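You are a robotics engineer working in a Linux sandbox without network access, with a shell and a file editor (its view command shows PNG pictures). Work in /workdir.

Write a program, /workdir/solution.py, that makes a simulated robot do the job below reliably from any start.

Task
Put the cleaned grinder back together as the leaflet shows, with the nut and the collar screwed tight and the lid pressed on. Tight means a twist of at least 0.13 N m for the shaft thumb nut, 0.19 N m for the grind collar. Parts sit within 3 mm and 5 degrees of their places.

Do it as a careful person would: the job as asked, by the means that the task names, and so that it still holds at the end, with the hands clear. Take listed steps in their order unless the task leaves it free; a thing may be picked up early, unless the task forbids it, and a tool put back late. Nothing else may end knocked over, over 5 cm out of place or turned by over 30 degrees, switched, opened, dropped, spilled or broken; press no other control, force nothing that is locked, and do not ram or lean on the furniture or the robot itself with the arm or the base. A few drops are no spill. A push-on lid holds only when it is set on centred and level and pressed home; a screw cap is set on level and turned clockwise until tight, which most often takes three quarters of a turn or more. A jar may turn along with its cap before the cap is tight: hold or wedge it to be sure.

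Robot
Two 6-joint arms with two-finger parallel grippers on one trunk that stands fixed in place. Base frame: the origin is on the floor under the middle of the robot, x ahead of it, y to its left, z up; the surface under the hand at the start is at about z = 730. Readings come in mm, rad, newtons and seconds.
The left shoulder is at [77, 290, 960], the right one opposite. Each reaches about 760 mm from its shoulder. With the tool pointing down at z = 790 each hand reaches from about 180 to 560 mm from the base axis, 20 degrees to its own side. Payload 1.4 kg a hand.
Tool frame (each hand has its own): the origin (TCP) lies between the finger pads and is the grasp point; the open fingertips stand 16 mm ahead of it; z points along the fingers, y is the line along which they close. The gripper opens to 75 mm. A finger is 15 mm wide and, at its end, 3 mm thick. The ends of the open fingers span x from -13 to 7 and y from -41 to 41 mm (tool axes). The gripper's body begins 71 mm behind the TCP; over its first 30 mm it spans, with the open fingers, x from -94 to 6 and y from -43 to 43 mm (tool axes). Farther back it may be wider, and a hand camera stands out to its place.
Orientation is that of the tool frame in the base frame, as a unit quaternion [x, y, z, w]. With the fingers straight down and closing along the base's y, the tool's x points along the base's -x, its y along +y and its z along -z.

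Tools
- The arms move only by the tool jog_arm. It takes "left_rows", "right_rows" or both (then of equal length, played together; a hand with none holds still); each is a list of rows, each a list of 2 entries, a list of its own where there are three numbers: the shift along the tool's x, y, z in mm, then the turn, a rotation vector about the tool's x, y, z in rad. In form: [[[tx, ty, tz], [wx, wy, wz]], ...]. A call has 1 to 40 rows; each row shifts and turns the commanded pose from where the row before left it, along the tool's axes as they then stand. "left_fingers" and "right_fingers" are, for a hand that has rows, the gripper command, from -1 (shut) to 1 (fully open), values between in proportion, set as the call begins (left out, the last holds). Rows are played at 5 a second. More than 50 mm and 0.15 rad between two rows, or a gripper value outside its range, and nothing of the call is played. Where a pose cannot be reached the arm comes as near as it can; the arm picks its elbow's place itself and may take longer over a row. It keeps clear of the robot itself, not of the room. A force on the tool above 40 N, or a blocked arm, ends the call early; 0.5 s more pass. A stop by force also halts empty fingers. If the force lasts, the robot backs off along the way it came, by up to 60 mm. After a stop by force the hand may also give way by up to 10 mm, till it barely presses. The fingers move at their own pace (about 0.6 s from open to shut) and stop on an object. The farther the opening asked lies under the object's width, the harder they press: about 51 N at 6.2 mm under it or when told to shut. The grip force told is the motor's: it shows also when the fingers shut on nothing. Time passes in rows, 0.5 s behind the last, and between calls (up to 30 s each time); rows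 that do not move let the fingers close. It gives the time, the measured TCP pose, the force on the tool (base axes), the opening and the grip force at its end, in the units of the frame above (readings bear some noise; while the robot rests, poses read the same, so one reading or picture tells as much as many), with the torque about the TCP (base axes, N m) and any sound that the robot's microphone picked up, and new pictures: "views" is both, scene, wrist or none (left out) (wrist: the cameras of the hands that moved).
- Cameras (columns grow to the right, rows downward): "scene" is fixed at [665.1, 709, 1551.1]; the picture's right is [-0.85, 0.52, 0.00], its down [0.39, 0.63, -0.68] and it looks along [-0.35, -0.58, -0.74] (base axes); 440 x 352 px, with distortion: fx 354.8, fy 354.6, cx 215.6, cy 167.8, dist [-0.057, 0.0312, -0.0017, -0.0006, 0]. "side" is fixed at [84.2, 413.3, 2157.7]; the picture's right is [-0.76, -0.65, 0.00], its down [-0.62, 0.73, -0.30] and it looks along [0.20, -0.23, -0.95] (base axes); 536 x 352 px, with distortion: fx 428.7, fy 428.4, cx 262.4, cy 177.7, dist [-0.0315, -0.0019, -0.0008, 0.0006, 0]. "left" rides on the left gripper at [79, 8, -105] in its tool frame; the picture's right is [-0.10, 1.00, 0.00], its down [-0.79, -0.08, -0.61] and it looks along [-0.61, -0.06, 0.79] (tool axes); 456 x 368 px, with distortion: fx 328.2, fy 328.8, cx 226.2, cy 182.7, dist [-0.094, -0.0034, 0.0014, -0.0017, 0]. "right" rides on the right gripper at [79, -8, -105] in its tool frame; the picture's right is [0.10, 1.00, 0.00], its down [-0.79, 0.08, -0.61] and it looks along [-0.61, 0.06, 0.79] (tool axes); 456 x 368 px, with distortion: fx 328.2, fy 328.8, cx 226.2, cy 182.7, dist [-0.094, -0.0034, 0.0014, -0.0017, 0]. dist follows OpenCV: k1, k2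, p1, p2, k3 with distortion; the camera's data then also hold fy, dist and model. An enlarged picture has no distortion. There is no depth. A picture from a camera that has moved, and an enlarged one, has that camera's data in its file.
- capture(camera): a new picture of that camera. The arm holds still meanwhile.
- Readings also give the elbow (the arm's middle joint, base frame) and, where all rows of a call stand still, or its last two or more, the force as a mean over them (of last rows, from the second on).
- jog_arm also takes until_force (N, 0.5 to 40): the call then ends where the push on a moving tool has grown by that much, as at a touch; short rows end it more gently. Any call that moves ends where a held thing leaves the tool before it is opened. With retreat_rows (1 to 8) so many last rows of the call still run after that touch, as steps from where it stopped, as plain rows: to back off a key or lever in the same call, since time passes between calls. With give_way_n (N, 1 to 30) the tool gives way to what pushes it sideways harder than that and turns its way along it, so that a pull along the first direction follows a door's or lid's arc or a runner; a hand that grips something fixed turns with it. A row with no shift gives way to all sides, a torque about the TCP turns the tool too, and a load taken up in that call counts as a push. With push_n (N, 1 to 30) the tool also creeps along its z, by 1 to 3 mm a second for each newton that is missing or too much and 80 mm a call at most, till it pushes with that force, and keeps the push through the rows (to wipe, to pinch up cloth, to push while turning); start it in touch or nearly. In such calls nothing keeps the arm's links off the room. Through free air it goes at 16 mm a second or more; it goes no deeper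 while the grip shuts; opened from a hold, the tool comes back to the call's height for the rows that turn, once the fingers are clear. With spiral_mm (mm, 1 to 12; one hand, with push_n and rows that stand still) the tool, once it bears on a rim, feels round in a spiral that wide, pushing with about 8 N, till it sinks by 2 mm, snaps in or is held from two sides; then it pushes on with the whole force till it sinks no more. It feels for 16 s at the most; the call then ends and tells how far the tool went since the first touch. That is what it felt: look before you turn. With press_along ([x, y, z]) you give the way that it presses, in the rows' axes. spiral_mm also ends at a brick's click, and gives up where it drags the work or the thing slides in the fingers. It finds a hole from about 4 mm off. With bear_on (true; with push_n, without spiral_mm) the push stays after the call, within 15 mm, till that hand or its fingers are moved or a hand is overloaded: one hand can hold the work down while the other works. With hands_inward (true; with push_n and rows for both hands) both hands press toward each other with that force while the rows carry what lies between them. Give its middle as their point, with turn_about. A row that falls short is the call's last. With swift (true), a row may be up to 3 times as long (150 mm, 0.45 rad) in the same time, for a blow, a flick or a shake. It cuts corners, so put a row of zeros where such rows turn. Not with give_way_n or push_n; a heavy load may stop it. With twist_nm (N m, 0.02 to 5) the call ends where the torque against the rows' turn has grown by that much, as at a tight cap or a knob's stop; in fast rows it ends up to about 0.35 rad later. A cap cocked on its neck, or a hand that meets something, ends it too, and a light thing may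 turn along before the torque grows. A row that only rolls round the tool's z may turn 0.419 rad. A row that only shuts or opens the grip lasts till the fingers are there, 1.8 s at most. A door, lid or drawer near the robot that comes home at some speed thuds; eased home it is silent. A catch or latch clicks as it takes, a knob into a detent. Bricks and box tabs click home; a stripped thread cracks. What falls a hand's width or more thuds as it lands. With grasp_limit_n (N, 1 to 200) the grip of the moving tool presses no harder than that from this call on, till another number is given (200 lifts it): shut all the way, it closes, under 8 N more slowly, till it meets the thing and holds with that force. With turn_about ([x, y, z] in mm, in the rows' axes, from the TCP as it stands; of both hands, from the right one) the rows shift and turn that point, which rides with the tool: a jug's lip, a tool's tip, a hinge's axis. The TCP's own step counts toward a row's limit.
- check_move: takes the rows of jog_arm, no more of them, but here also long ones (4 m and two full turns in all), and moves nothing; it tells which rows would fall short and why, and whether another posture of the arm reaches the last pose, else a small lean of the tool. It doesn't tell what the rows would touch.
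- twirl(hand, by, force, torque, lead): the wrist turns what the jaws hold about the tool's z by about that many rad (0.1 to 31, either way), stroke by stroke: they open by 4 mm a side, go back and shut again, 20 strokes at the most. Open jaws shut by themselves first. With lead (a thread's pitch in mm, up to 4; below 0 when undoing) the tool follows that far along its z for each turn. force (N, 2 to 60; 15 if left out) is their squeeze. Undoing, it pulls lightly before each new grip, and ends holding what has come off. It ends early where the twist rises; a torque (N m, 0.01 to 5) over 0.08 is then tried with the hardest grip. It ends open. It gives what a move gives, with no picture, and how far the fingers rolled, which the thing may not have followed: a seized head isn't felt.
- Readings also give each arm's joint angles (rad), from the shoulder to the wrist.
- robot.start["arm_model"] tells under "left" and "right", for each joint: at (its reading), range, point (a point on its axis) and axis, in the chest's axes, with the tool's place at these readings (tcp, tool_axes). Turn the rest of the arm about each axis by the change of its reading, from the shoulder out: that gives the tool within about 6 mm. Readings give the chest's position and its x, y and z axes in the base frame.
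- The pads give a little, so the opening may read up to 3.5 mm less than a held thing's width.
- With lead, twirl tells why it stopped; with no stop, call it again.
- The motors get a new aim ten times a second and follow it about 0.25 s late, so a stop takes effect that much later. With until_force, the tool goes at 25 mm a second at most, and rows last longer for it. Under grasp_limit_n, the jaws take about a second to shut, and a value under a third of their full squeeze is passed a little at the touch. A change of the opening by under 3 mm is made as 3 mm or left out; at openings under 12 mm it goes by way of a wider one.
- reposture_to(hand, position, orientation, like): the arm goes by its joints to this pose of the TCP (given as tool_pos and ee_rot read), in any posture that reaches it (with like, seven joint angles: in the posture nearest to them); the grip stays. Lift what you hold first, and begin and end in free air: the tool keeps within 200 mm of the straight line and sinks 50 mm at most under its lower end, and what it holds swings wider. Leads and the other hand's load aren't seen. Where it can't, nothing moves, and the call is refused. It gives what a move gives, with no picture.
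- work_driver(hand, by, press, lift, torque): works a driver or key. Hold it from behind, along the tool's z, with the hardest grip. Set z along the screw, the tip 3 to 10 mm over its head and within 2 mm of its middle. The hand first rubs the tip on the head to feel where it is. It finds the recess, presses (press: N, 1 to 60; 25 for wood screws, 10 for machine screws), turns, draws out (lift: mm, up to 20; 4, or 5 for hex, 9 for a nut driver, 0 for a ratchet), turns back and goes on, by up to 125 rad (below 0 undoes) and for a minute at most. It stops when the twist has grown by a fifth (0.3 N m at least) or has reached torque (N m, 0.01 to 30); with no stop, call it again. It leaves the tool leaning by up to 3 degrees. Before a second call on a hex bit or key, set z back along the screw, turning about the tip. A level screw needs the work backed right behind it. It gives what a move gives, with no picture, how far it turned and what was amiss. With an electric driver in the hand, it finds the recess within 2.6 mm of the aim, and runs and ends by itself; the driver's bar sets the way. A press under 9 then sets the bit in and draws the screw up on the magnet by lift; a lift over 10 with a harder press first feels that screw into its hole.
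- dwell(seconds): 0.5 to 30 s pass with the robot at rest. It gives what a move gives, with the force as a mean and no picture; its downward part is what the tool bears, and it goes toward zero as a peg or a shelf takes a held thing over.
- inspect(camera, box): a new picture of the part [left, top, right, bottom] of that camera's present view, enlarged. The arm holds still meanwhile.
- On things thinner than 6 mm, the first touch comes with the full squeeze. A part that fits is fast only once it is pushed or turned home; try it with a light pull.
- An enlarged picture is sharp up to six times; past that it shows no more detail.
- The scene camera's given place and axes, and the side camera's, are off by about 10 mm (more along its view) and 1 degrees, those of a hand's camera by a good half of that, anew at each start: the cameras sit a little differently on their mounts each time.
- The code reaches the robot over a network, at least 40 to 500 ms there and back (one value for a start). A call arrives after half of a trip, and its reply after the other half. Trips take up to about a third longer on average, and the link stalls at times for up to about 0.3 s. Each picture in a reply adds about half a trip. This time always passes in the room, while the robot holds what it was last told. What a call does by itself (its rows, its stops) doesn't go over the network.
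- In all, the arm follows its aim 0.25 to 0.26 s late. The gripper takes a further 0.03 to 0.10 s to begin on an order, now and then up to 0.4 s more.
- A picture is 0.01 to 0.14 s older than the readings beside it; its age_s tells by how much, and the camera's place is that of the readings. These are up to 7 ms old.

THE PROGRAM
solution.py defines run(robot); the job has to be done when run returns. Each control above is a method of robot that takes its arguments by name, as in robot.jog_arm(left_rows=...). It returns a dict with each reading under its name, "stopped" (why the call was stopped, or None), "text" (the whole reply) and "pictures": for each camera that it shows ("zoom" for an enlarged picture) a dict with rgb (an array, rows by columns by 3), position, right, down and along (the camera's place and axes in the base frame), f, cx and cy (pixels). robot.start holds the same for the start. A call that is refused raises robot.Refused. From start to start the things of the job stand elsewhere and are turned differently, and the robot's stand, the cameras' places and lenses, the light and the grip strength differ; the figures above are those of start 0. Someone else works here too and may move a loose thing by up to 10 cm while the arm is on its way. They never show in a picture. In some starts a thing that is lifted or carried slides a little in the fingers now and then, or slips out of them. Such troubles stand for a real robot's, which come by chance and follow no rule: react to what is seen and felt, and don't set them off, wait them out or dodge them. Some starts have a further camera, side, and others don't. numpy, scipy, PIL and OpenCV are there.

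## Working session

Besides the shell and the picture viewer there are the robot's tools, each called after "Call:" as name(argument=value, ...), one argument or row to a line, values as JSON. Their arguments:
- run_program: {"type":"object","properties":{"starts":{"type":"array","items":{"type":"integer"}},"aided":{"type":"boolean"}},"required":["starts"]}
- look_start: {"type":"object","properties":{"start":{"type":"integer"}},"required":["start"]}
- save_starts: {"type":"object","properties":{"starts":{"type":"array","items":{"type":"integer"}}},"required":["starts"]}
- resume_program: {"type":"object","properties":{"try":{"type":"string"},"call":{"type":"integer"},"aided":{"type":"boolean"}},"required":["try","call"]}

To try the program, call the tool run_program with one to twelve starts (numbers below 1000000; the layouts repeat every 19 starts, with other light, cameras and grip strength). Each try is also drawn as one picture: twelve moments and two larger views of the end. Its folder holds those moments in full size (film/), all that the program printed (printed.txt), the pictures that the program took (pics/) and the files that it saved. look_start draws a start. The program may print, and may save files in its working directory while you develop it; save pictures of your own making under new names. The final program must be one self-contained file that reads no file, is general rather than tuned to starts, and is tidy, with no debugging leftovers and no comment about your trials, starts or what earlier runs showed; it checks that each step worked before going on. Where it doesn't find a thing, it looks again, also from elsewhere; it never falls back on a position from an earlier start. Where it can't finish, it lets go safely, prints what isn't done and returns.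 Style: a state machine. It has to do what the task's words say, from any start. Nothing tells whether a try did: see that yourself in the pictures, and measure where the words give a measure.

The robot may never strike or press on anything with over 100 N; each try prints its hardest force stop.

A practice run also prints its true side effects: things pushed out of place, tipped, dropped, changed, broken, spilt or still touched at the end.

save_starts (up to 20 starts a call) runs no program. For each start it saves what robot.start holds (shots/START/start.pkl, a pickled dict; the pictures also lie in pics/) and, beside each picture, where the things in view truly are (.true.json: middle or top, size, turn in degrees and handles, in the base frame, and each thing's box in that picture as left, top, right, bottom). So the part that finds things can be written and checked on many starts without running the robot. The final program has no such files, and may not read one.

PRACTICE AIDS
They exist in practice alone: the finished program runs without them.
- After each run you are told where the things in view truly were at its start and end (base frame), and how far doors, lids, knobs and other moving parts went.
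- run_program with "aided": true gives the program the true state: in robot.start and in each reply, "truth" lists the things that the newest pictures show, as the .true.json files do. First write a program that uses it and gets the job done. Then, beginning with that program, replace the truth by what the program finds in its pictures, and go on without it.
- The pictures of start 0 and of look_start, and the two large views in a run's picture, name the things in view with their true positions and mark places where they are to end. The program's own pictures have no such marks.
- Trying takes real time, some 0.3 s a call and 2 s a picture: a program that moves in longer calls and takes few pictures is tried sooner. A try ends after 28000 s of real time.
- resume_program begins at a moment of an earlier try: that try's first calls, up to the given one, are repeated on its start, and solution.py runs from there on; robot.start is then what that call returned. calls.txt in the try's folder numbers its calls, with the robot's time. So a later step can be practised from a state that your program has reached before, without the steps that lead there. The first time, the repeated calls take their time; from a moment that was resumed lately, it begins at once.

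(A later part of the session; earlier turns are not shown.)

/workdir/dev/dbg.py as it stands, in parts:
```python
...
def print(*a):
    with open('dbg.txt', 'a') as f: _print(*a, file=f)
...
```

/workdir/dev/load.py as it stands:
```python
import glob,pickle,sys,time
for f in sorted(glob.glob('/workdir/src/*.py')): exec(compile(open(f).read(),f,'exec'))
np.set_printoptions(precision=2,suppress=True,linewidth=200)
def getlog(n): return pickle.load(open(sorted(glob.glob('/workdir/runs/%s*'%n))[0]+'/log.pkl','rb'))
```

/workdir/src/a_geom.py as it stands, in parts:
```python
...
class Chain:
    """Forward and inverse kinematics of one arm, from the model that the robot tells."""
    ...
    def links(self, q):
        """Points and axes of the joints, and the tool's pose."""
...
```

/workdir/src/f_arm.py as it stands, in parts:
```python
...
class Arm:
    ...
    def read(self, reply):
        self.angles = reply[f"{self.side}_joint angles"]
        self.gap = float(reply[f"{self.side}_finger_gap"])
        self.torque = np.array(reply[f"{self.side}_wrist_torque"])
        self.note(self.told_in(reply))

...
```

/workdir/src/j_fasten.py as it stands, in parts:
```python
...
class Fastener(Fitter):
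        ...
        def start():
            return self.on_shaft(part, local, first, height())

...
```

```bash
cd /workdir; sed -n '/== nut/,$p' runs/029_start7/dbg.txt | cut -c1-190 | awk 'NR<50 || (NR>130 && NR<190)'; echo ------; sed -n '/== nut/,$p' runs/029_start1/dbg.txt | cut -c1-200 | head -20
```

```text
== nut [c84 t143 r185]
   plan_grasp 0.4s ('left', 0.32, 32, 'pitch 15', 'pad 7.0')
   pic28 l nut 0.69/144 moved(cam) [ 0.8 -0.1  0. ] err [-0.1  0.7 -0. ] tilt 0.0/0
   plan_grasp 0.3s ('left', 0.33, 32, 'pitch 15', 'pad 7.0')
   pic29 l nut 0.72/142 moved(cam) [-0.2  0.1 -0.3] err [-0.3  0.6  0. ] tilt 0.0/0
   plan_grasp 0.3s ('left', 0.31, 32, 'pitch 15', 'pad 7.0')
   glide miss [-0.51 -0.75  0.06] bias [-0.41 -0.6   0.05]
   pic30 l nut 0.67/139 moved(cam) [-1.  -0.1 -0.1] err [-0.7  0.5  0. ] tilt 0.0/0
   glide miss [0.97 1.45 0.04] bias [0.37 0.56 0.08]
   pic31 l nut 0.68/140 moved(cam) [ 0.1 -0.1 -0.1] err [-0.7  0.5  0. ] tilt 0.0/0
   glide miss [-0.03  0.6  -0.47] bias [ 0.34  1.03 -0.29]
   advance miss [1.11 0.2  1.23]
   grip (0, 200) -> 17.6
   pic32 l body 0.74/925 moved(cam) [-0.2  0.2 -0. ] err [0.3 0.9 0. ] tilt 0.0/0
   pic32 l nut 0.88/88 moved(cam) [ 0.  -0.4  0.5] err [1.4 0.8 0.1] tilt 0.9/0
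   glide miss [0.21 0.23 0.02] bias [0.17 0.19 0.02]
   pic33 l body 0.73/775 moved(cam) [ 0.3 -0.5  0.1] err [0.2 1.  0. ] tilt 0.0/0
   pic33 l nut 0.86/88 moved(cam) [-0.  -0.   0.2] err [ 1.4 -0.1  0.5] tilt 0.4/1
   pic34 r body 0.79/781 moved(cam) [0.3 0.1 0.2] err [0.1 1.  0. ] tilt 0.0/0
   pic34 r nut 0.78/59 moved(cam) [0.1 0.3 0.3] err [1.3 0.2 0.8] tilt 0.3/1
   glide miss [-1.49 -0.53 -0.42] bias [-1.02 -0.23 -0.32]
   glide miss [2.48 0.4  1.92] bias [0.96 0.09 1.22]
   glide miss [-0.13  0.01  0.43] bias [0.86 0.1  1.56]
   offset [ 0.01 -0.07 13.55] tilt 0.4
   advance miss [-0.05 -0.54 -1.76]
   offset [ 0.33 -0.58  7.74] tilt 0.4
   offset [ 0.33 -0.58  7.74] tilt 0.4
   offset [ 0.33 -0.58  7.74] tilt 0.4
   advance miss [-0.09 -0.56 -1.66]
   offset [ 0.32 -0.62  7.65] tilt 0.4
   offset [ 0.32 -0.62  7.65] tilt 0.4
   offset [ 0.32 -0.62  7.65] tilt 0.4
   turn [5.76 7.06] [7.65 7.65] (6,) pad [  0.15  -0.53 176.57] bias [0.86 0.1  1.56] [([351.0, -21.0, 916.0], 136.0, 0)]
   turn [7.06 4.66] [7.65 7.2 ] (8,) pad [  0.27   0.57 176.04] bias [0.86 0.1  1.56] [([351.0, -21.0, 916.0], 2.0, 0)]
   offset [-0.29  1.93  6.59] tilt 0.5
   grip (25,) -> 25.2
   pic35 l body 0.67/789 moved(cam) [0.4 1.2 1. ] err [-0.2  0.7  0. ] tilt 0.0/0
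   pic35 l nut 0.67/140 moved(cam) [ 0.  0. -0.] err [ 0.5  0.7 -0.4] tilt 1.2/0
   pic36 r body 0.76/724 moved(cam) [0.2 0.1 0.2] err [-0.2  0.7  0. ] tilt 0.0/0
   pic36 r nut 0.76/141 moved(cam) [0.  0.3 0.2] err [ 0.5  0.8 -0.1] tilt 0.9/0
   offset [-0.01 -0.09  6.93] tilt 0.9
   truth [([351.0, -21.0, 916.0], 2.0, 0)]
CHECKPOINT nut call 114 [c114 t193 r249]
   plan_strokes 0.2s right pitch 5 range 2.40
   offset [-0.06 -0.07  6.93] tilt 0.9
   offset [-0.06 -0.07  6.93] tilt 0.9
   glide miss [-0.06  0.5   0.3 ] bias [-0.05  0.4   0.24]
   pic37 r body 0.74/1063 moved(cam) [-2.3  2.2 -1.1] err [-0.2  0.9  0. ] tilt 0.0/0
   pic37 r nut 0.79/139 moved(cam) [ 0.1 -0.   0. ] err [ 0.5  0.9 -0.1] tilt 0.9/0
   offset [0.   0.   3.68] tilt 0.0
   offset [0.   0.   3.68] tilt 0.0
   lag -0.68 T [-0.01  0.   -0.05] gap 28.4
   grip (0, 200) -> 17.6
   turn [-1.15 -3.55] [3.68 3.2 ] (0,) pad [  0.8   -0.45 172.4 ] bias [-1.75  1.93  1.7 ] [([351.0, -21.0, 912.0], -12.0, 0)]
   lag 0.66 T [ 0.28 -0.18  0.06] gap 17.6
   grip (28,) -> 28.0
   turn [-3.54 -1.15] [3.2 3.2] () pad [ -0.22  -1.02 173.84] bias [-1.75  1.93  1.7 ] [([351.0, -21.0, 912.0], -12.0, 0)]
   offset [0.  0.  3.2] tilt 0.0
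   offset [0.  0.  3.2] tilt 0.0
   lag -0.54 T [-0.02  0.   -0.04] gap 28.0
   grip (0, 200) -> 17.6
   turn [-1.15 -3.55] [3.2  2.72] (0,) pad [  0.47  -0.49 173.27] bias [-1.94  1.18  1.26] [([351.0, -21.0, 912.0], -146.0, 0)]
   lag 0.71 T [-0.06  0.01  0.  ] gap 17.2
   grip (28,) -> 28.4
   turn [-3.54 -1.15] [2.72 2.72] () pad [  0.38   0.68 172.77] bias [-1.94  1.18  1.26] [([351.0, -21.0, 912.0], -146.0, 0)]
   pic40 r body 0.74/904 moved(cam) [0.1 0.5 0.2] err [-0.3  0.9  0. ] tilt 0.0/0
   pic40 r nut 0.75/139 moved(cam) [-0.  -0.1 -0. ] err [ 0.4  0.8 -0.4] tilt 0.1/0
   offset [-0.03  0.01  2.65] tilt 0.1
   offset [-0.03  0.01  2.65] tilt 0.1
   lag -0.34 T [-0.02  0.02 -0.02] gap 28.4
   grip (0, 200) -> 17.6
   turn [-1.15 -3.55] [2.65 2.17] (0,) pad [  1.24  -0.44 171.81] bias [-1.96  1.15  1.76] [([351.0, -21.0, 911.0], 77.0, 0)]
   lag 0.56 T [ 0.25 -0.12  0.02] gap 17.6
   grip (28,) -> 27.6
   turn [-3.54 -1.15] [2.17 2.17] () pad [  0.39   1.08 172.45] bias [-1.96  1.15  1.76] [([351.0, -21.0, 911.0], 77.0, 0)]
   offset [ 0.   -0.    2.17] tilt 0.0
   offset [ 0.   -0.    2.17] tilt 0.0
   lag -0.74 T [ 0.   -0.01 -0.02] gap 27.6
   grip (0, 200) -> 17.6
   turn [-1.15 -3.55] [2.17 1.7 ] (0,) pad [  1.35  -0.25 172.16] bias [-1.68  1.85  1.57] [([351.0, -21.0, 911.0], -56.0, 0)]
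   lag 0.41 T [ 0.27 -0.14  0.01] gap 17.2
   grip (28,) -> 28.4
   turn [-3.54 -1.15] [1.7 1.7] () pad [ -0.18   0.26 171.34] bias [-1.68  1.85  1.57] [([351.0, -21.0, 911.0], -56.0, 0)]
   offset [0.  0.  1.7] tilt 0.0
   offset [0.  0.  1.7] tilt 0.0
   lag -0.43 T [-0.01 -0.01  0.  ] gap 28.4
   grip (0, 200) -> 17.6
   turn [-1.15 -1.95] [1.7  1.54] (0,) pad [  0.83   0.4  171.17] bias [-1.82  2.    1.82] [([351.0, -21.0, 911.0], -101.0, 0)]
   lag 0.52 T [0.08 0.22 0.06] gap 17.6
   turn [-1.95 -2.75] [1.54 1.38] (0,) pad [  0.96  -0.01 171.28] bias [-1.82  2.    1.82] [([351.0, -21.0, 910.0], -147.0, 0)]
   lag 0.60 T [0.02 0.11 0.09] gap 17.6
   turn [-2.75 -3.55] [1.38 1.22] (0,) pad [  2.01  -1.37 171.01] bias [-1.82  2.    1.82] [([351.0, -21.0, 910.0], 166.0, 0)]
   lag 0.42 T [0.08 0.03 0.06] gap 17.6
   grip (28,) -> 27.6
   turn [-3.54 -1.15] [1.22 1.22] () pad [ -0.27  -0.87 171.59] bias [-1.82  2.    1.82] [([351.0, -21.0, 910.0], 166.0, 0)]
   pic41 r body 0.74/907 moved(cam) [0.3 0.6 0.3] err [-0.3  0.9  0. ] tilt 0.0/0
   pic41 r nut 0.84/139 moved(cam) [ 0.1  0.1 -0. ] err [0.3 0.9 0.3] tilt 0.3/0
   offset [0.06 0.   1.34] tilt 0.3
   offset [0.06 0.   1.34] tilt 0.3
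   lag -0.22 T [ 0.03 -0.01 -0.03] gap 27.6
   grip (0, 200) -> 17.6
   turn [-1.15 -1.95] [1.34 1.18] (0,) pad [  1.12  -0.78 171.35] bias [-2.35  1.1   1.91] [([351.0, -21.0, 910.0], 123.0, 0)]
   lag 0.67 T [0.04 0.15 0.01] gap 17.6
   turn [-1.95 -2.75] [1.18 1.02] (0,) pad [ -0.26   0.3  171.35] bias [-2.35  1.1   1.91] [([351.0, -21.0, 910.0], 78.0, 0)]
   lag 0.92 T [0.21 0.14 0.  ] gap 17.6
   turn [-2.75 -3.55] [1.02 0.87] (0,) pad [  1.58  -0.99 170.95] bias [-2.35  1.1   1.91] [([351.0, -21.0, 910.0], 33.0, 0)]
   lag 0.57 T [-0.07  0.02  0.08] gap 17.2
   grip (28,) -> 28.4
------
== nut [c99 t188 r243]
   plan_grasp 0.6s ('left', 1.77, 32, 'pitch 30', 'pad 7.0')
   pic41 l nut 0.60/139 moved(cam) [0.3 1.4 1.6] err [-0.2  1.8  0. ] tilt 0.0/0
   plan_grasp 0.5s ('left', 1.77, 32, 'pitch 30', 'pad 7.0')
   glide miss [ 1.03  0.27 -0.27] bias [ 0.83  0.22 -0.22]
   pic42 l nut 0.59/139 moved(cam) [-0.  -0.1  0.7] err [-0.6  3.3  0. ] tilt 0.0/0
   glide miss [2.15 0.24 0.92] bias [2.55 0.41 0.52]
   pic43 l nut 0.63/140 moved(cam) [-1.1  0.1  0.4] err [-0.1  3.6  0. ] tilt 0.0/0
   glide miss [-3.39  1.94 -0.35] bias [-0.16  1.96  0.24]
   pic44 l nut 0.56/139 moved(cam) [ 0.2  0.  -0.3] err [0.  3.5 0. ] tilt 0.0/0
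   glide miss [ 1.21 -1.59 -0.89] bias [ 0.81  0.69 -0.47]
   pic45 l nut 0.62/140 moved(cam) [-0.1 -0.1  0. ] err [0.1 3.5 0. ] tilt 0.0/0
   glide miss [-0.46  2.65 -0.4 ] bias [ 0.45  2.81 -0.79]
   pic46 l nut 0.61/140 moved(cam) [-0.7 -0.1  0.3] err [0.3 3.7 0. ] tilt 0.0/0
   advance miss [-1.87  0.88 -3.21]
   grip (0, 200) -> 17.8
   [114 jog_arm] stopped in row 3 (left hand): the held thing left the tool; the commanded pose is now the measured one STOP:stopped in row 3 (left hand): the held thing left the tool; the commanded p
913, in run
    try: work(robot)
         ~~~~^^^^^^^
```

```bash
cd /workdir; grep -n 'lag ' runs/029_start11/dbg.txt | awk '{printf "%s ", $3}'; echo; grep -n 'lag ' runs/029_start7/dbg.txt | awk '{printf "%s ", $3}'; echo; sed -n '/CHECKPOINT tight/,$p' runs/029_start11/dbg.txt | cut -c1-200 | head -24; echo -----; sed -n '/== nut/,$p' runs/029_start10/dbg.txt | cut -c1-200 | tail -32 | head -16
```

```text
-0.17 0.39 0.56 0.24 -0.04 0.60 0.60 0.67 -0.22 0.71 0.71 0.62 -0.21 0.75 0.03 1.05 -0.14 0.67 -0.18 0.35 0.05 0.70 -0.33 0.48 -0.12 0.80 -0.18 0.89 -0.33 0.54 -0.19 0.47 -0.10 0.67 0.87 0.31 0.04 0.64 0.84 0.34 -0.11 0.91 0.60 2.36 
0.24 0.74 0.53 0.70 -0.40 0.90 0.32 0.63 -0.49 0.71 0.43 0.46 -0.31 0.82 -0.77 0.23 -0.47 0.48 -0.42 0.56 -0.68 0.66 -0.54 0.71 -0.34 0.56 -0.74 0.41 -0.43 0.52 0.60 0.42 -0.22 0.67 0.92 0.57 -0.65 0.63 0.61 0.75 -0.48 0.96 0.28 1.81 -0.21 1.40 0.00 -0.49 2.19 0.00 -0.59 1.24 0.00 -0.43 1.26 0.00 -0.55 1.29 0.00 -0.68 0.83 0.00 -0.59 2.92 0.00 -0.51 2.63 0.00 
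CHECKPOINT tight call 213 [c213 t379 r532]
== spring [c213 t379 r532]
   plan_grasp 4.9s ('left', 1.28, 23, 'pitch 20', 'pad 11.0')
   pic44 l spring 0.67/99 moved(cam) [ 0.9 -0.5  0.5] err [ 0.4  0.6 -0.1] tilt 0.0/0
   plan_grasp 4.7s ('left', 1.3, 23, 'pitch 20', 'pad 11.0')
   pic45 l spring 0.63/98 moved(cam) [-0.3  0.2  0.5] err [ 0.7  0.4 -0.1] tilt 0.0/0
   plan_grasp 4.9s ('left', 1.3, 23, 'pitch 20', 'pad 11.0')
   glide miss [ 0.66 -0.11  0.23] bias [ 0.53 -0.08  0.18]
   pic46 l spring 0.68/98 moved(cam) [-0.9 -0.6  0.3] err [ 0.6  0.2 -0.1] tilt 0.0/0
   glide miss [ 0.6  -0.02  0.4 ] bias [ 1.01 -0.1   0.5 ]
   advance miss [-0.34  0.23 -0.79]
   grip (0, 20) -> 8.3
   pic47 l body 0.74/742 moved(cam) [ 1. -0.  0.] err [-1.2 -0.8 -0. ] tilt 0.0/0
   pic47 l spring 0.76/51 moved(cam) [-0.3  0.8 -0.2] err [-0.3 -2.4  0.4] tilt 2.0/0
Traceback (most recent call last):
  File "solution.py", line 1913, in run
    try: work(robot)
         ~~~~^^^^^^^
  File "solution.py", line 1936, in work
    for p in T['spring']: do(b, p)
                          ~~^^^^^^
  File "solution.py", line 1924, in do
    seat = b.insert(arm, part, depth)
  File "solution.py", line 1610, in insert
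-----
   offset [ 0.01  0.27 10.33] tilt 0.3
   wiggle miss [ 0.26 -0.72 -3.49]
   offset [-0.54  0.54  7.51] tilt 0.2
   offset [-0.54  0.54  7.51] tilt 0.2
   advance miss [-0.36 -1.41 -1.9 ]
   offset [-0.35  1.47  7.92] tilt 0.2
   offset [-0.35  1.47  7.92] tilt 0.2
   offset [-0.35  1.47  7.92] tilt 0.2
   turn [2.62 3.04] [7.92 7.92] (6,) pad [  1.84  -1.42 172.07] bias [ 1.52 -1.01  1.29] [([515.0, -5.0, 916.0], -15.0, 0)]
   turn [3.04 1.6 ] [7.92 7.2 ] (8,) pad [  8.02  -5.99 158.53] bias [ 1.52 -1.01  1.29] [([515.0, -5.0, 916.0], -98.0, 0)]
   offset [-10.02   0.83 -11.62] tilt 4.4
   grip (25,) -> 24.5
Traceback (most recent call last):
  File "solution.py", line 1913, in run
    try: work(robot)
         ~~~~^^^^^^^
```

```bash
cd /workdir; for s in 1 10; do echo start $s; grep -E '==|glide|advance|wiggle|plan_grasp' runs/029_start$s/dbg.txt | cut -c1-90 | uniq | awk '/plan_grasp/{if(p)next; p=1} /==/{p=0} {print}' | sed 's/   //; s/ miss//' | paste -sd'|' | fold -w 4000; done; cat > dev/m_k.py <<'E'
exec(open('/workdir/dev/load.py').read())
st=pickle.load(open('/workdir/shots/0/start.pkl','rb'))
for r in sys.argv[1:]:
  W=pickle.load(open(glob.glob('/workdir/runs/%s*'%r)[0]+'/wrench.pkl','rb'))
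  for side in ('left','right'):
    ch=Chain(st['arm_model'][side],np.round(st['chest position'])); D=[];T=[]
    for s,qa,q,F,M in W:
        if s!=side or qa is None: continue
        p,a,t=ch.links(q); T.append(((np.cross(t[:3,3]-p,F)/1000+M)*a).sum(1)); D.append(qa-q)
    if len(D)<20: continue
    D,T=np.array(D),np.array(T)
    print(r,side,len(D),'K',np.array([np.polyfit(D[:,j],T[:,j],1)[0] for j in range(6)]),'corr',np.array([np.corrcoef(D[:,j],T[:,j])[0,1] for j in range(6)]),'lag mean',D.mean(0)*1e3,'sd',D.std(0)*1e3)
E
python3 dev/m_k.py 029_start7 029_start11 029_start1/ 029_start10
```

```text
start 1
== sweeper [c5 t9 r9]|plan_grasp 4.6s ('left', 1.26, 31.2, 'pitch 30', 'pad 9.6')|glide [ 1.55 -0.61  0.63] bias [ 1.24 -0.49  0.5 ]|glide [-0.17  2.9   0.18] bias [1.1  1.84 0.65]|glide [ 0.7  -1.73 -1.32] bias [ 1.66  0.45 -0.41]|glide [-0.99  0.5   0.06] bias [ 0.87  0.85 -0.36]|advance [ 0.55 -0.22  0.58]|glide [ 0.24 -0.41  3.17] bias [ 0.19 -0.33  2.54]|glide [2.07 1.14 1.3 ] bias [1.85 0.58 3.58]|glide [-0.97 -1.34  1.35] bias [ 1.08 -0.49  4.66]|advance [-2.64 -1.45 -3.82]|wiggle [0.24 0.34 2.21]|advance [-1.72 -0.68 -2.59]|== cone [c39 t74 r88]|plan_grasp 1.9s ('left', 1.66, 44, 'pitch 30', 'pad 8.0')|glide [1.68 1.77 0.37] bias [1.34 1.41 0.29]|glide [-0.71  1.18 -2.19] bias [ 0.78  2.36 -1.46]|advance [-0.64  0.76  0.74]|glide [2.16 2.22 2.94] bias [1.73 1.78 2.35]|glide [-1.36 -4.12  2.42] bias [ 0.64 -1.42  4.29]|glide [ 3.33  3.06 -0.43] bias [3.31 1.03 3.95]|glide [-1.76 -3.39  1.09] bias [ 1.9  -1.69  4.82]|glide [ 0.76  1.81 -0.54] bias [ 2.52 -0.23  4.38]|advance [-0.23  0.91 -4.39]|wiggle [-0.26 -0.79  0.54]|advance [-0.33  0.65 -2.51]|== spacer [c72 t135 r165]|plan_grasp 0.6s ('left', 0.98, 30, 'pitch 30', 'pad 2.5')|glide [ 1.67  0.17 -0.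  ] bias [ 1.34  0.13 -0.  ]|glide [-0.77 -1.1  -0.45] bias [ 0.72 -0.75 -0.36]|glide [-0.39  0.86 -0.31] bias [ 0.4  -0.06 -0.61]|advance [ 0.21  0.44 -0.48]|glide [-0.11 -0.41  2.94] bias [-0.09 -0.32  2.35]|glide [2.02 2.47 0.03] bias [1.53 1.65 2.38]|glide [-0.29 -1.48 -0.33] bias [1.29 0.46 2.11]|glide [ 0.19 -1.21  0.22] bias [ 1.44 -0.5   2.29]|glide [ 0.37  1.15 -0.48] bias [1.74 0.42 1.91]|advance [ 0.72  0.9  -6.84]|wiggle [ 0.94 -0.04 -1.58]|advance [ 0.95  0.09 -2.38]|== nut [c99 t188 r243]|plan_grasp 0.6s ('left', 1.77, 32, 'pitch 30', 'pad 7.0')|glide [ 1.03  0.27 -0.27] bias [ 0.83  0.22 -0.22]|glide [2.15 0.24 0.92] bias [2.55 0.41 0.52]|glide [-3.39  1.94 -0.35] bias [-0.16  1.96  0.24]|glide [ 1.21 -1.59 -0.89] bias [ 0.81  0.69 -0.47]|glide [-0.46  2.65 -0.4 ] bias [ 0.45  2.81 -0.79]|advance [-1.87  0.88 -3.21]
start 10
== sweeper [c5 t9 r11]|plan_grasp 5.2s ('left', 1.51, 31.2, 'pitch 35', 'pad 9.6')|glide [-0.49 -0.09  0.35] bias [-0.39 -0.07  0.28]|glide [-0.04  0.5  -0.97] bias [-0.42  0.32 -0.49]|advance [0.56 0.12 0.59]|glide [-1.22 -2.98  3.22] bias [-0.98 -2.38  2.58]|glide [2.17 1.18 2.47] bias [ 0.76 -1.44  4.56]|glide [ 0.54 -0.57 -0.13] bias [ 1.2  -1.9   4.45]|advance [ 0.65  0.11 -2.93]|advance [-0.21 -0.13 -2.7 ]|== cone [c37 t69 r85]|plan_grasp 0.7s ('left', 2.04, 44, 'pitch 35', 'pad 8.0')|glide [ 1.85 -1.94  0.28] bias [ 1.48 -1.55  0.22]|glide [-0.66  1.36 -0.37] bias [ 0.95 -0.46 -0.07]|glide [ 0.36 -0.2  -0.42] bias [ 1.24 -0.62 -0.41]|advance [ 0.4  -0.18  0.57]|glide [ 1.69 -0.95  3.7 ] bias [ 1.35 -0.76  2.96]|glide [ 0.35 -1.81  1.39] bias [ 1.63 -2.21  4.08]|glide [0.32 0.62 0.47] bias [ 1.89 -1.71  4.45]|advance [ 0.77 -0.54 -1.95]|advance [-0.94 -1.48 -4.12]|wiggle [ 0.22 -0.65 -3.58]|== spacer [c63 t120 r147]|plan_grasp 0.6s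 ('left', 1.18, 30, 'pitch 35', 'pad 2.5')|glide [ 1.28 -1.21 -1.78] bias [ 1.02 -0.97 -1.42]|glide [-0.05  0.72  0.6 ] bias [ 0.98 -0.39 -0.95]|glide [ 0.22 -0.18  0.29] bias [ 1.16 -0.54 -0.72]|advance [ 0.17 -0.31  0.62]|glide [ 0.33 -1.85 -0.07] bias [ 0.26 -1.48 -0.05]|glide [1.76 1.46 0.07] bias [ 1.67 -0.31  0.  ]|glide [-0.22 -0.19  0.51] bias [ 1.49 -0.46  0.41]|advance [-0.27 -1.28 -0.73]|advance [ 0.08 -0.61 -2.25]|== nut [c91 t165 r208]|plan_grasp 0.4s ('left', 1.46, 32, 'pitch 35', 'pad 7.0')|glide [ 1.37 -1.99 -0.99] bias [ 1.1  -1.6  -0.79]|glide [-0.04  1.16 -0.47] bias [ 1.07 -0.67 -1.17]|glide [0.36 0.99 0.09] bias [ 1.35  0.12 -1.1 ]|advance [-0.11  0.77  0.38]|glide [ 1.23 -1.01  1.46] bias [ 0.99 -0.81  1.17]|glide [ 0.66 -0.25  0.15] bias [ 1.52 -1.01  1.29]|advance [-0.24 -0.25 -4.35]|wiggle [ 0.26 -0.72 -3.49]|advance [-0.36 -1.41 -1.9 ]
029_start7 left 66 K [-16.83 -13.18 -35.01  24.12   7.4  -12.11] corr [-0.26 -0.24 -0.56  0.52  0.27 -0.81] lag mean [ 0.77  1.21  2.05 -3.78  2.19  1.08] sd [2.96 7.34 8.17 7.43 3.35 5.39]
029_start7 right 113 K [ 14.45   2.44 -13.     7.15  -5.12  -3.63] corr [ 0.14  0.04 -0.13  0.13 -0.2  -0.44] lag mean [ 1.61 -3.13 -0.42  2.19 -3.35  4.85] sd [ 2.32  3.9   5.45  7.38  3.74 10.98]
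029_start11 left 152 K [-12.97   4.88 -29.12  21.81   1.07  -6.29] corr [-0.11  0.09 -0.42  0.34  0.06 -0.47] lag mean [ 1.87  2.68 -1.95  0.42 -0.09 -0.35] sd [2.25 7.07 8.07 7.07 5.45 6.47]Traceback (most recent call last):
  File "/workdir/dev/m_k.py", line 4, in <module>
    W=pickle.load(open(glob.glob('/workdir/runs/%s*'%r)[0]+'/wrench.pkl','rb'))
                  ~~~~^^^^^^^^^^^^^^^^^^^^^^^^^^^^^^^^^^^^^^^^^^^^^^^^^^^^^^^^
NotADirectoryError: [Errno 20] Not a directory: '/workdir/runs/029_start1/dbg.txt/wrench.pkl'
```

```bash
cd /workdir; python3 - <<'E'
import pickle,numpy as np
np.set_printoptions(precision=1,suppress=True,linewidth=200)
W=pickle.load(open('runs/029_start1/wrench.pkl','rb'))
prev=None
for i,(s,qa,q,F,M) in enumerate(W):
    if s=='left' and (16<i<38 or i>len(W)-12):
        print(i,(qa-q)*1e3, 'dqa',(qa-prev)*1e3 if prev is not None and abs(qa-prev).max()<0.05 else '', F)
    if s=='left': prev=qa
E
grep -c . runs/029_start1/calls.txt; sed -n '/== cone/,/== spacer/p' runs/029_start1/dbg.txt | cut -c1-150 | grep -v offset | tail -24
```

```text
17 [-0.5 -5.5  2.1 -0.7 -6.8  1. ] dqa  [0.8, -1.1, -0.4]
18 [ 1.3 -7.6 15.1 -9.8 -6.7  2.9] dqa  [1.1, -0.4, 1.3]
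19 [ 1.2 -5.1  9.  -3.5 -6.3  0.7] dqa [0. 0. 0. 0. 0. 0.] [2.1, -1.1, -0.5]
20 [ -1.3   9.7 -13.9   7.9  -1.6  -1.2] dqa  [-1.0, 1.4, -1.2]
21 [ -0.9  16.6 -26.6  16.8  -0.3  -0.4] dqa [0. 0. 0. 0. 0. 0.] [-1.8, 0.8, -0.5]
22 [  3.7 -11.7   4.8   3.4  -0.6   9.1] dqa  [0.8, 0.1, -0.5]
23 [ 0.7  7.6 -3.   0.1  4.7  3. ] dqa  [0.0, 0.2, 0.9]
24 [ -4.1  14.3   1.5 -10.6  -0.3   2.9] dqa [-4.8  3.3 -7.5  4.2 -1.6 -2.9] [1.3, 0.6, 0.1]
25 [ -7.6   9.5   7.  -15.2  -2.9  -1.8] dqa  [-0.4, -0.6, 0.9]
26 [-4.  10.1 -0.9 -0.2  1.2 -1.8] dqa [0. 0. 0. 0. 0. 0.] [-0.9, -0.4, 3.9]
27 [-1.  -1.3 -7.8 -3.1 -1.6 -2.1] dqa  [-1.3, -0.5, -2.3]
28 [  4.5   5.4 -15.9   2.7   8.3   3.5] dqa  [-4.8, 3.1, -3.0]
30 [ -1.6 -11.7   9.3  -6.4  -0.5  -0.1] dqa  [4.0, -2.9, 0.7]
31 [  3.8 -19.3  19.4 -21.5  11.1   4.5] dqa [ -5.7   2.1 -15.1  13.2  -5.5  -3.2] [1.6, -1.0, -0.1]
32 [ -2.4 -17.4  19.4 -21.5   0.9   4.3] dqa [  5.5  17.7 -42.6  27.4  -0.2   2.6] [4.7, -2.9, 0.7]
33 [ 1.5 -6.7 -5.7 -6.1  5.8  3.9] dqa [ -8.5   6.5 -10.    4.7  -3.6  -4.2] [1.6, -1.4, -0.3]
34 [ -0.3 -14.7  12.3 -16.3   3.6  -0.5] dqa [  6.7   5.4 -14.2   8.5   2.2   5.1] [2.5, -2.0, 1.0]
35 [ -3.  -10.1  19.3 -22.2  -5.3  -5. ] dqa  [2.4, -1.9, 0.1]
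36 [-0.7  3.1 -8.3  5.4 -3.5 -4.1] dqa  [0.4, 0.8, -0.8]
37 [-0.9 -1.   8.5 -7.4 -3.1 -2.3] dqa  [2.7, -1.4, 1.5]
56 [-3.4  8.5 -0.2 -7.4 -6.4 -3.5] dqa [ -1.1   3.4   8.1 -11.6  -0.5  -0.9] [1.8, -1.4, 2.0]
57 [ -1.6   0.5  13.8 -14.2  -3.4  -4.4] dqa [0. 0. 0. 0. 0. 0.] [-0.7, 1.2, 0.2]
58 [ 0.2  6.5 -7.6  6.6 -1.6  0.5] dqa  [-4.8, 3.6, -2.6]
59 [-5.2  4.6 -2.9  4.4  6.8  3.1] dqa  [1.0, -0.3, 1.3]
60 [ 0.3  8.7 -3.   0.4  5.9  5.4] dqa  [-3.8, 0.7, 0.3]
61 [ 1.6  6.8 -2.7 -7.4  2.8 -0.7] dqa  [0.9, -0.3, 0.2]
62 [ 0.3  4.   4.7 -0.9  8.2  1.7] dqa [  0.9   9.4 -21.2  12.   -0.6  -2.9] [-0.6, -0.1, 0.7]
63 [ 2.9 11.3 -5.5  2.4 10.6  3.7] dqa [ -4.6 -10.7  21.6 -12.8  -1.7  -5.3] [0.6, 0.4, 1.1]
64 [-1.7  7.2  2.8 -5.9  3.1  3.8] dqa [ 4.3  5.9 -7.8  4.1  0.9  3.3] [-2.2, -0.9, 0.3]
65 [-2.4 13.   3.7 -1.   0.   0.2] dqa [ -3.6  26.6  13.8 -42.2  -0.7  -4. ] [0.1, 0.4, 2.1]
66 [-2.2 12.4  4.3 -1.   0.1  0.5] dqa [0. 0. 0. 0. 0. 0.] [1.2, 0.6, 2.3]
114
   pic25 l cone 0.84/143 moved(cam) [-0. -0. -0.] err [2.  1.8 0.5] tilt 1.1/1
   pic26 r body 0.72/752 moved(cam) [0. 0. 0.] err [ 2.7  1.2 -0. ] tilt 0.0/0
   pic26 r cone 0.79/65 moved(cam) [ 0.1  0.2 -0.1] err [2.  1.9 0.7] tilt 1.0/1
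   glide miss [-1.76 -3.39  1.09] bias [ 1.9  -1.69  4.82]
   pic27 l body 0.68/812 moved(cam) [ 0.3  0.1 -0.1] err [ 2.8  1.3 -0. ] tilt 0.0/0
   pic27 l cone 0.82/143 moved(cam) [ 0. -0. -0.] err [1.8 2.1 0.5] tilt 1.0/1
   pic28 r body 0.72/752 moved(cam) [-0. -0.  0.] err [ 2.7  1.3 -0. ] tilt 0.0/0
   pic28 r cone 0.77/68 moved(cam) [-0.1 -0.1  0.1] err [1.8 2.1 0.5] tilt 1.0/1
   glide miss [ 0.76  1.81 -0.54] bias [ 2.52 -0.23  4.38]
   pic29 l body 0.68/810 moved(cam) [-0.3 -0.  -0. ] err [ 2.7  1.4 -0. ] tilt 0.0/0
   pic29 l cone 0.82/143 moved(cam) [-0. -0. -0.] err [1.5 1.7 0. ] tilt 1.1/1
   pic30 r body 0.71/749 moved(cam) [-0. -0.  0.] err [ 2.6  1.4 -0. ] tilt 0.0/0
   pic30 r cone 0.75/66 moved(cam) [ 0.   0.1 -0. ] err [1.4 1.7 1.1] tilt 1.0/1
   advance miss [-0.23  0.91 -4.39]
   wiggle miss [-0.26 -0.79  0.54]
   advance miss [-0.33  0.65 -2.51]
   grip (37,) -> 36.8
   pic31 l body 0.65/535 moved(cam) [ 0.9 -0.5 -0.2] err [ 2.7  1.5 -0. ] tilt 0.0/0
   pic31 l cone 0.65/136 moved(cam) [-0.1 -0.3  0. ] err [2.1 1.4 0.3] tilt 0.6/0
   pic32 r body 0.69/815 moved(cam) [-0.3 -0.1 -0.1] err [ 2.6  1.5 -0. ] tilt 0.0/0
   pic32 r cone 0.68/131 moved(cam) [ 0.   0.3 -0.2] err [1.8 1.4 0.5] tilt 0.3/0
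   truth [([468.0, -76.0, 890.0], -175.0, 0)]
CHECKPOINT cone call 72 [c72 t135 r165]
== spacer [c72 t135 r165]
```

```bash
cd /workdir; python3 - <<'E'
import pickle,numpy as np
np.set_printoptions(precision=2,suppress=True,linewidth=200)
W=pickle.load(open('runs/029_start10/wrench.pkl','rb'))
for i,(s,qa,q,F,M) in list(enumerate(W))[-8:]:
    print(i,s,q,(qa-q)*1e3, F,M)
E
tail -8 runs/029_start10/calls.txt; ls runs/029_start10; tail -c 1500 runs/029_start10/printed.txt | head -20; grep -n '\[1[01][0-9] ' runs/029_start10/dbg.txt | cut -c1-300
```

```text
64 left [0.6  0.78 1.   0.82 1.64 0.03] [ 4.34 -4.81  3.17 -7.78 10.48  1.61] [2.2, -2.0, -0.6] [ 0.04 -0.01 -0.02]
65 left [0.63 0.81 0.94 0.88 1.79 0.24] [  2.99  -6.82   8.74 -13.82   9.16   5.59] [-1.0, 1.4, -0.9] [ 0.04  0.05 -0.03]
66 left [0.63 0.8  0.97 0.85 1.79 0.24] [  3.36   0.08  11.07 -16.32   8.16   5.32] [0.6, 0.5, 2.8] [ 0.   -0.04  0.  ]
67 left [0.63 0.79 1.   0.82 1.8  0.24] [ 1.14  5.4   2.75 -5.26 -2.29  3.08] [-0.1, -0.1, 1.6] [-0.03  0.   -0.03]
68 left [0.63 0.79 1.   0.83 1.8  0.25] [  2.69   7.67   6.03 -10.67  -2.01   2.5 ] [2.7, -0.6, 2.1] [0.02 0.03 0.02]
69 left [0.67 0.99 0.64 1.15 2.03 0.66] [  3.34 -10.31  -1.42  -9.95  13.14  13.05] [-2.9, 3.7, -4.3] [-0.02  0.04 -0.14]
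70 left [ 0.51  1.02  0.61  1.2   1.19 -0.73] [ -0.88 -36.43  11.3  -48.46 -17.44  -4.78] [-4.9, 2.2, -5.7] [ 0.   -0.06  0.08]
71 left [ 0.51  0.98  0.63  1.14  1.19 -0.73] [ -1.24   5.44 -11.    11.95 -16.93  -8.21] [0.8, -0.6, 0.5] [ 0.01 -0.01  0.06]
108 194.6 s inspect
109 197.8 s jog_arm
110 199.3 s jog_arm
111 205.7 s jog_arm
112 206.6 s jog_arm
113 208.3 s jog_arm
114 211.4 s jog_arm
115 212.7 s jog_arm
calls.txt
cp_cone.pkl
cp_spacer.pkl
cp_sweeper.pkl
dbg
dbg.txt
film
film.png
log.pkl
pics
printed.txt
solution.py
wrench.pkl
== sweeper [c5 t9 r11]
CHECKPOINT sweeper call 37 [c37 t69 r85]
== cone [c37 t69 r85]
CHECKPOINT cone call 63 [c63 t120 r147]
== spacer [c63 t120 r147]
CHECKPOINT spacer call 91 [c91 t165 r208]
== nut [c91 t165 r208]
Traceback (most recent call last):
  File "solution.py", line 1913, in run
    try: work(robot)
         ~~~~^^^^^^^
  File "solution.py", line 1935, in work
    do(b, T['nut'][0], 3); b.screw(T['nut'][0]); checkpoint(b, 'tight')
    ~~^^^^^^^^^^^^^^^^^^^
  File "solution.py", line 1927, in do
    b.let_go(arm, part, b.body.frame[:3, 2], RECIPES[part.kind].guide + 25)
    ~~~~~~~~^^^^^^^^^^^^^^^^^^^^^^^^^^^^^^^^^^^^^^^^^^^^^^^^^^^^^^^^^^^^^^^
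  File "solution.py", line 1638, in let_go
    arm.slide(rise * way)
    ~~~~~~~~~^^^^^^^^^^^^
```

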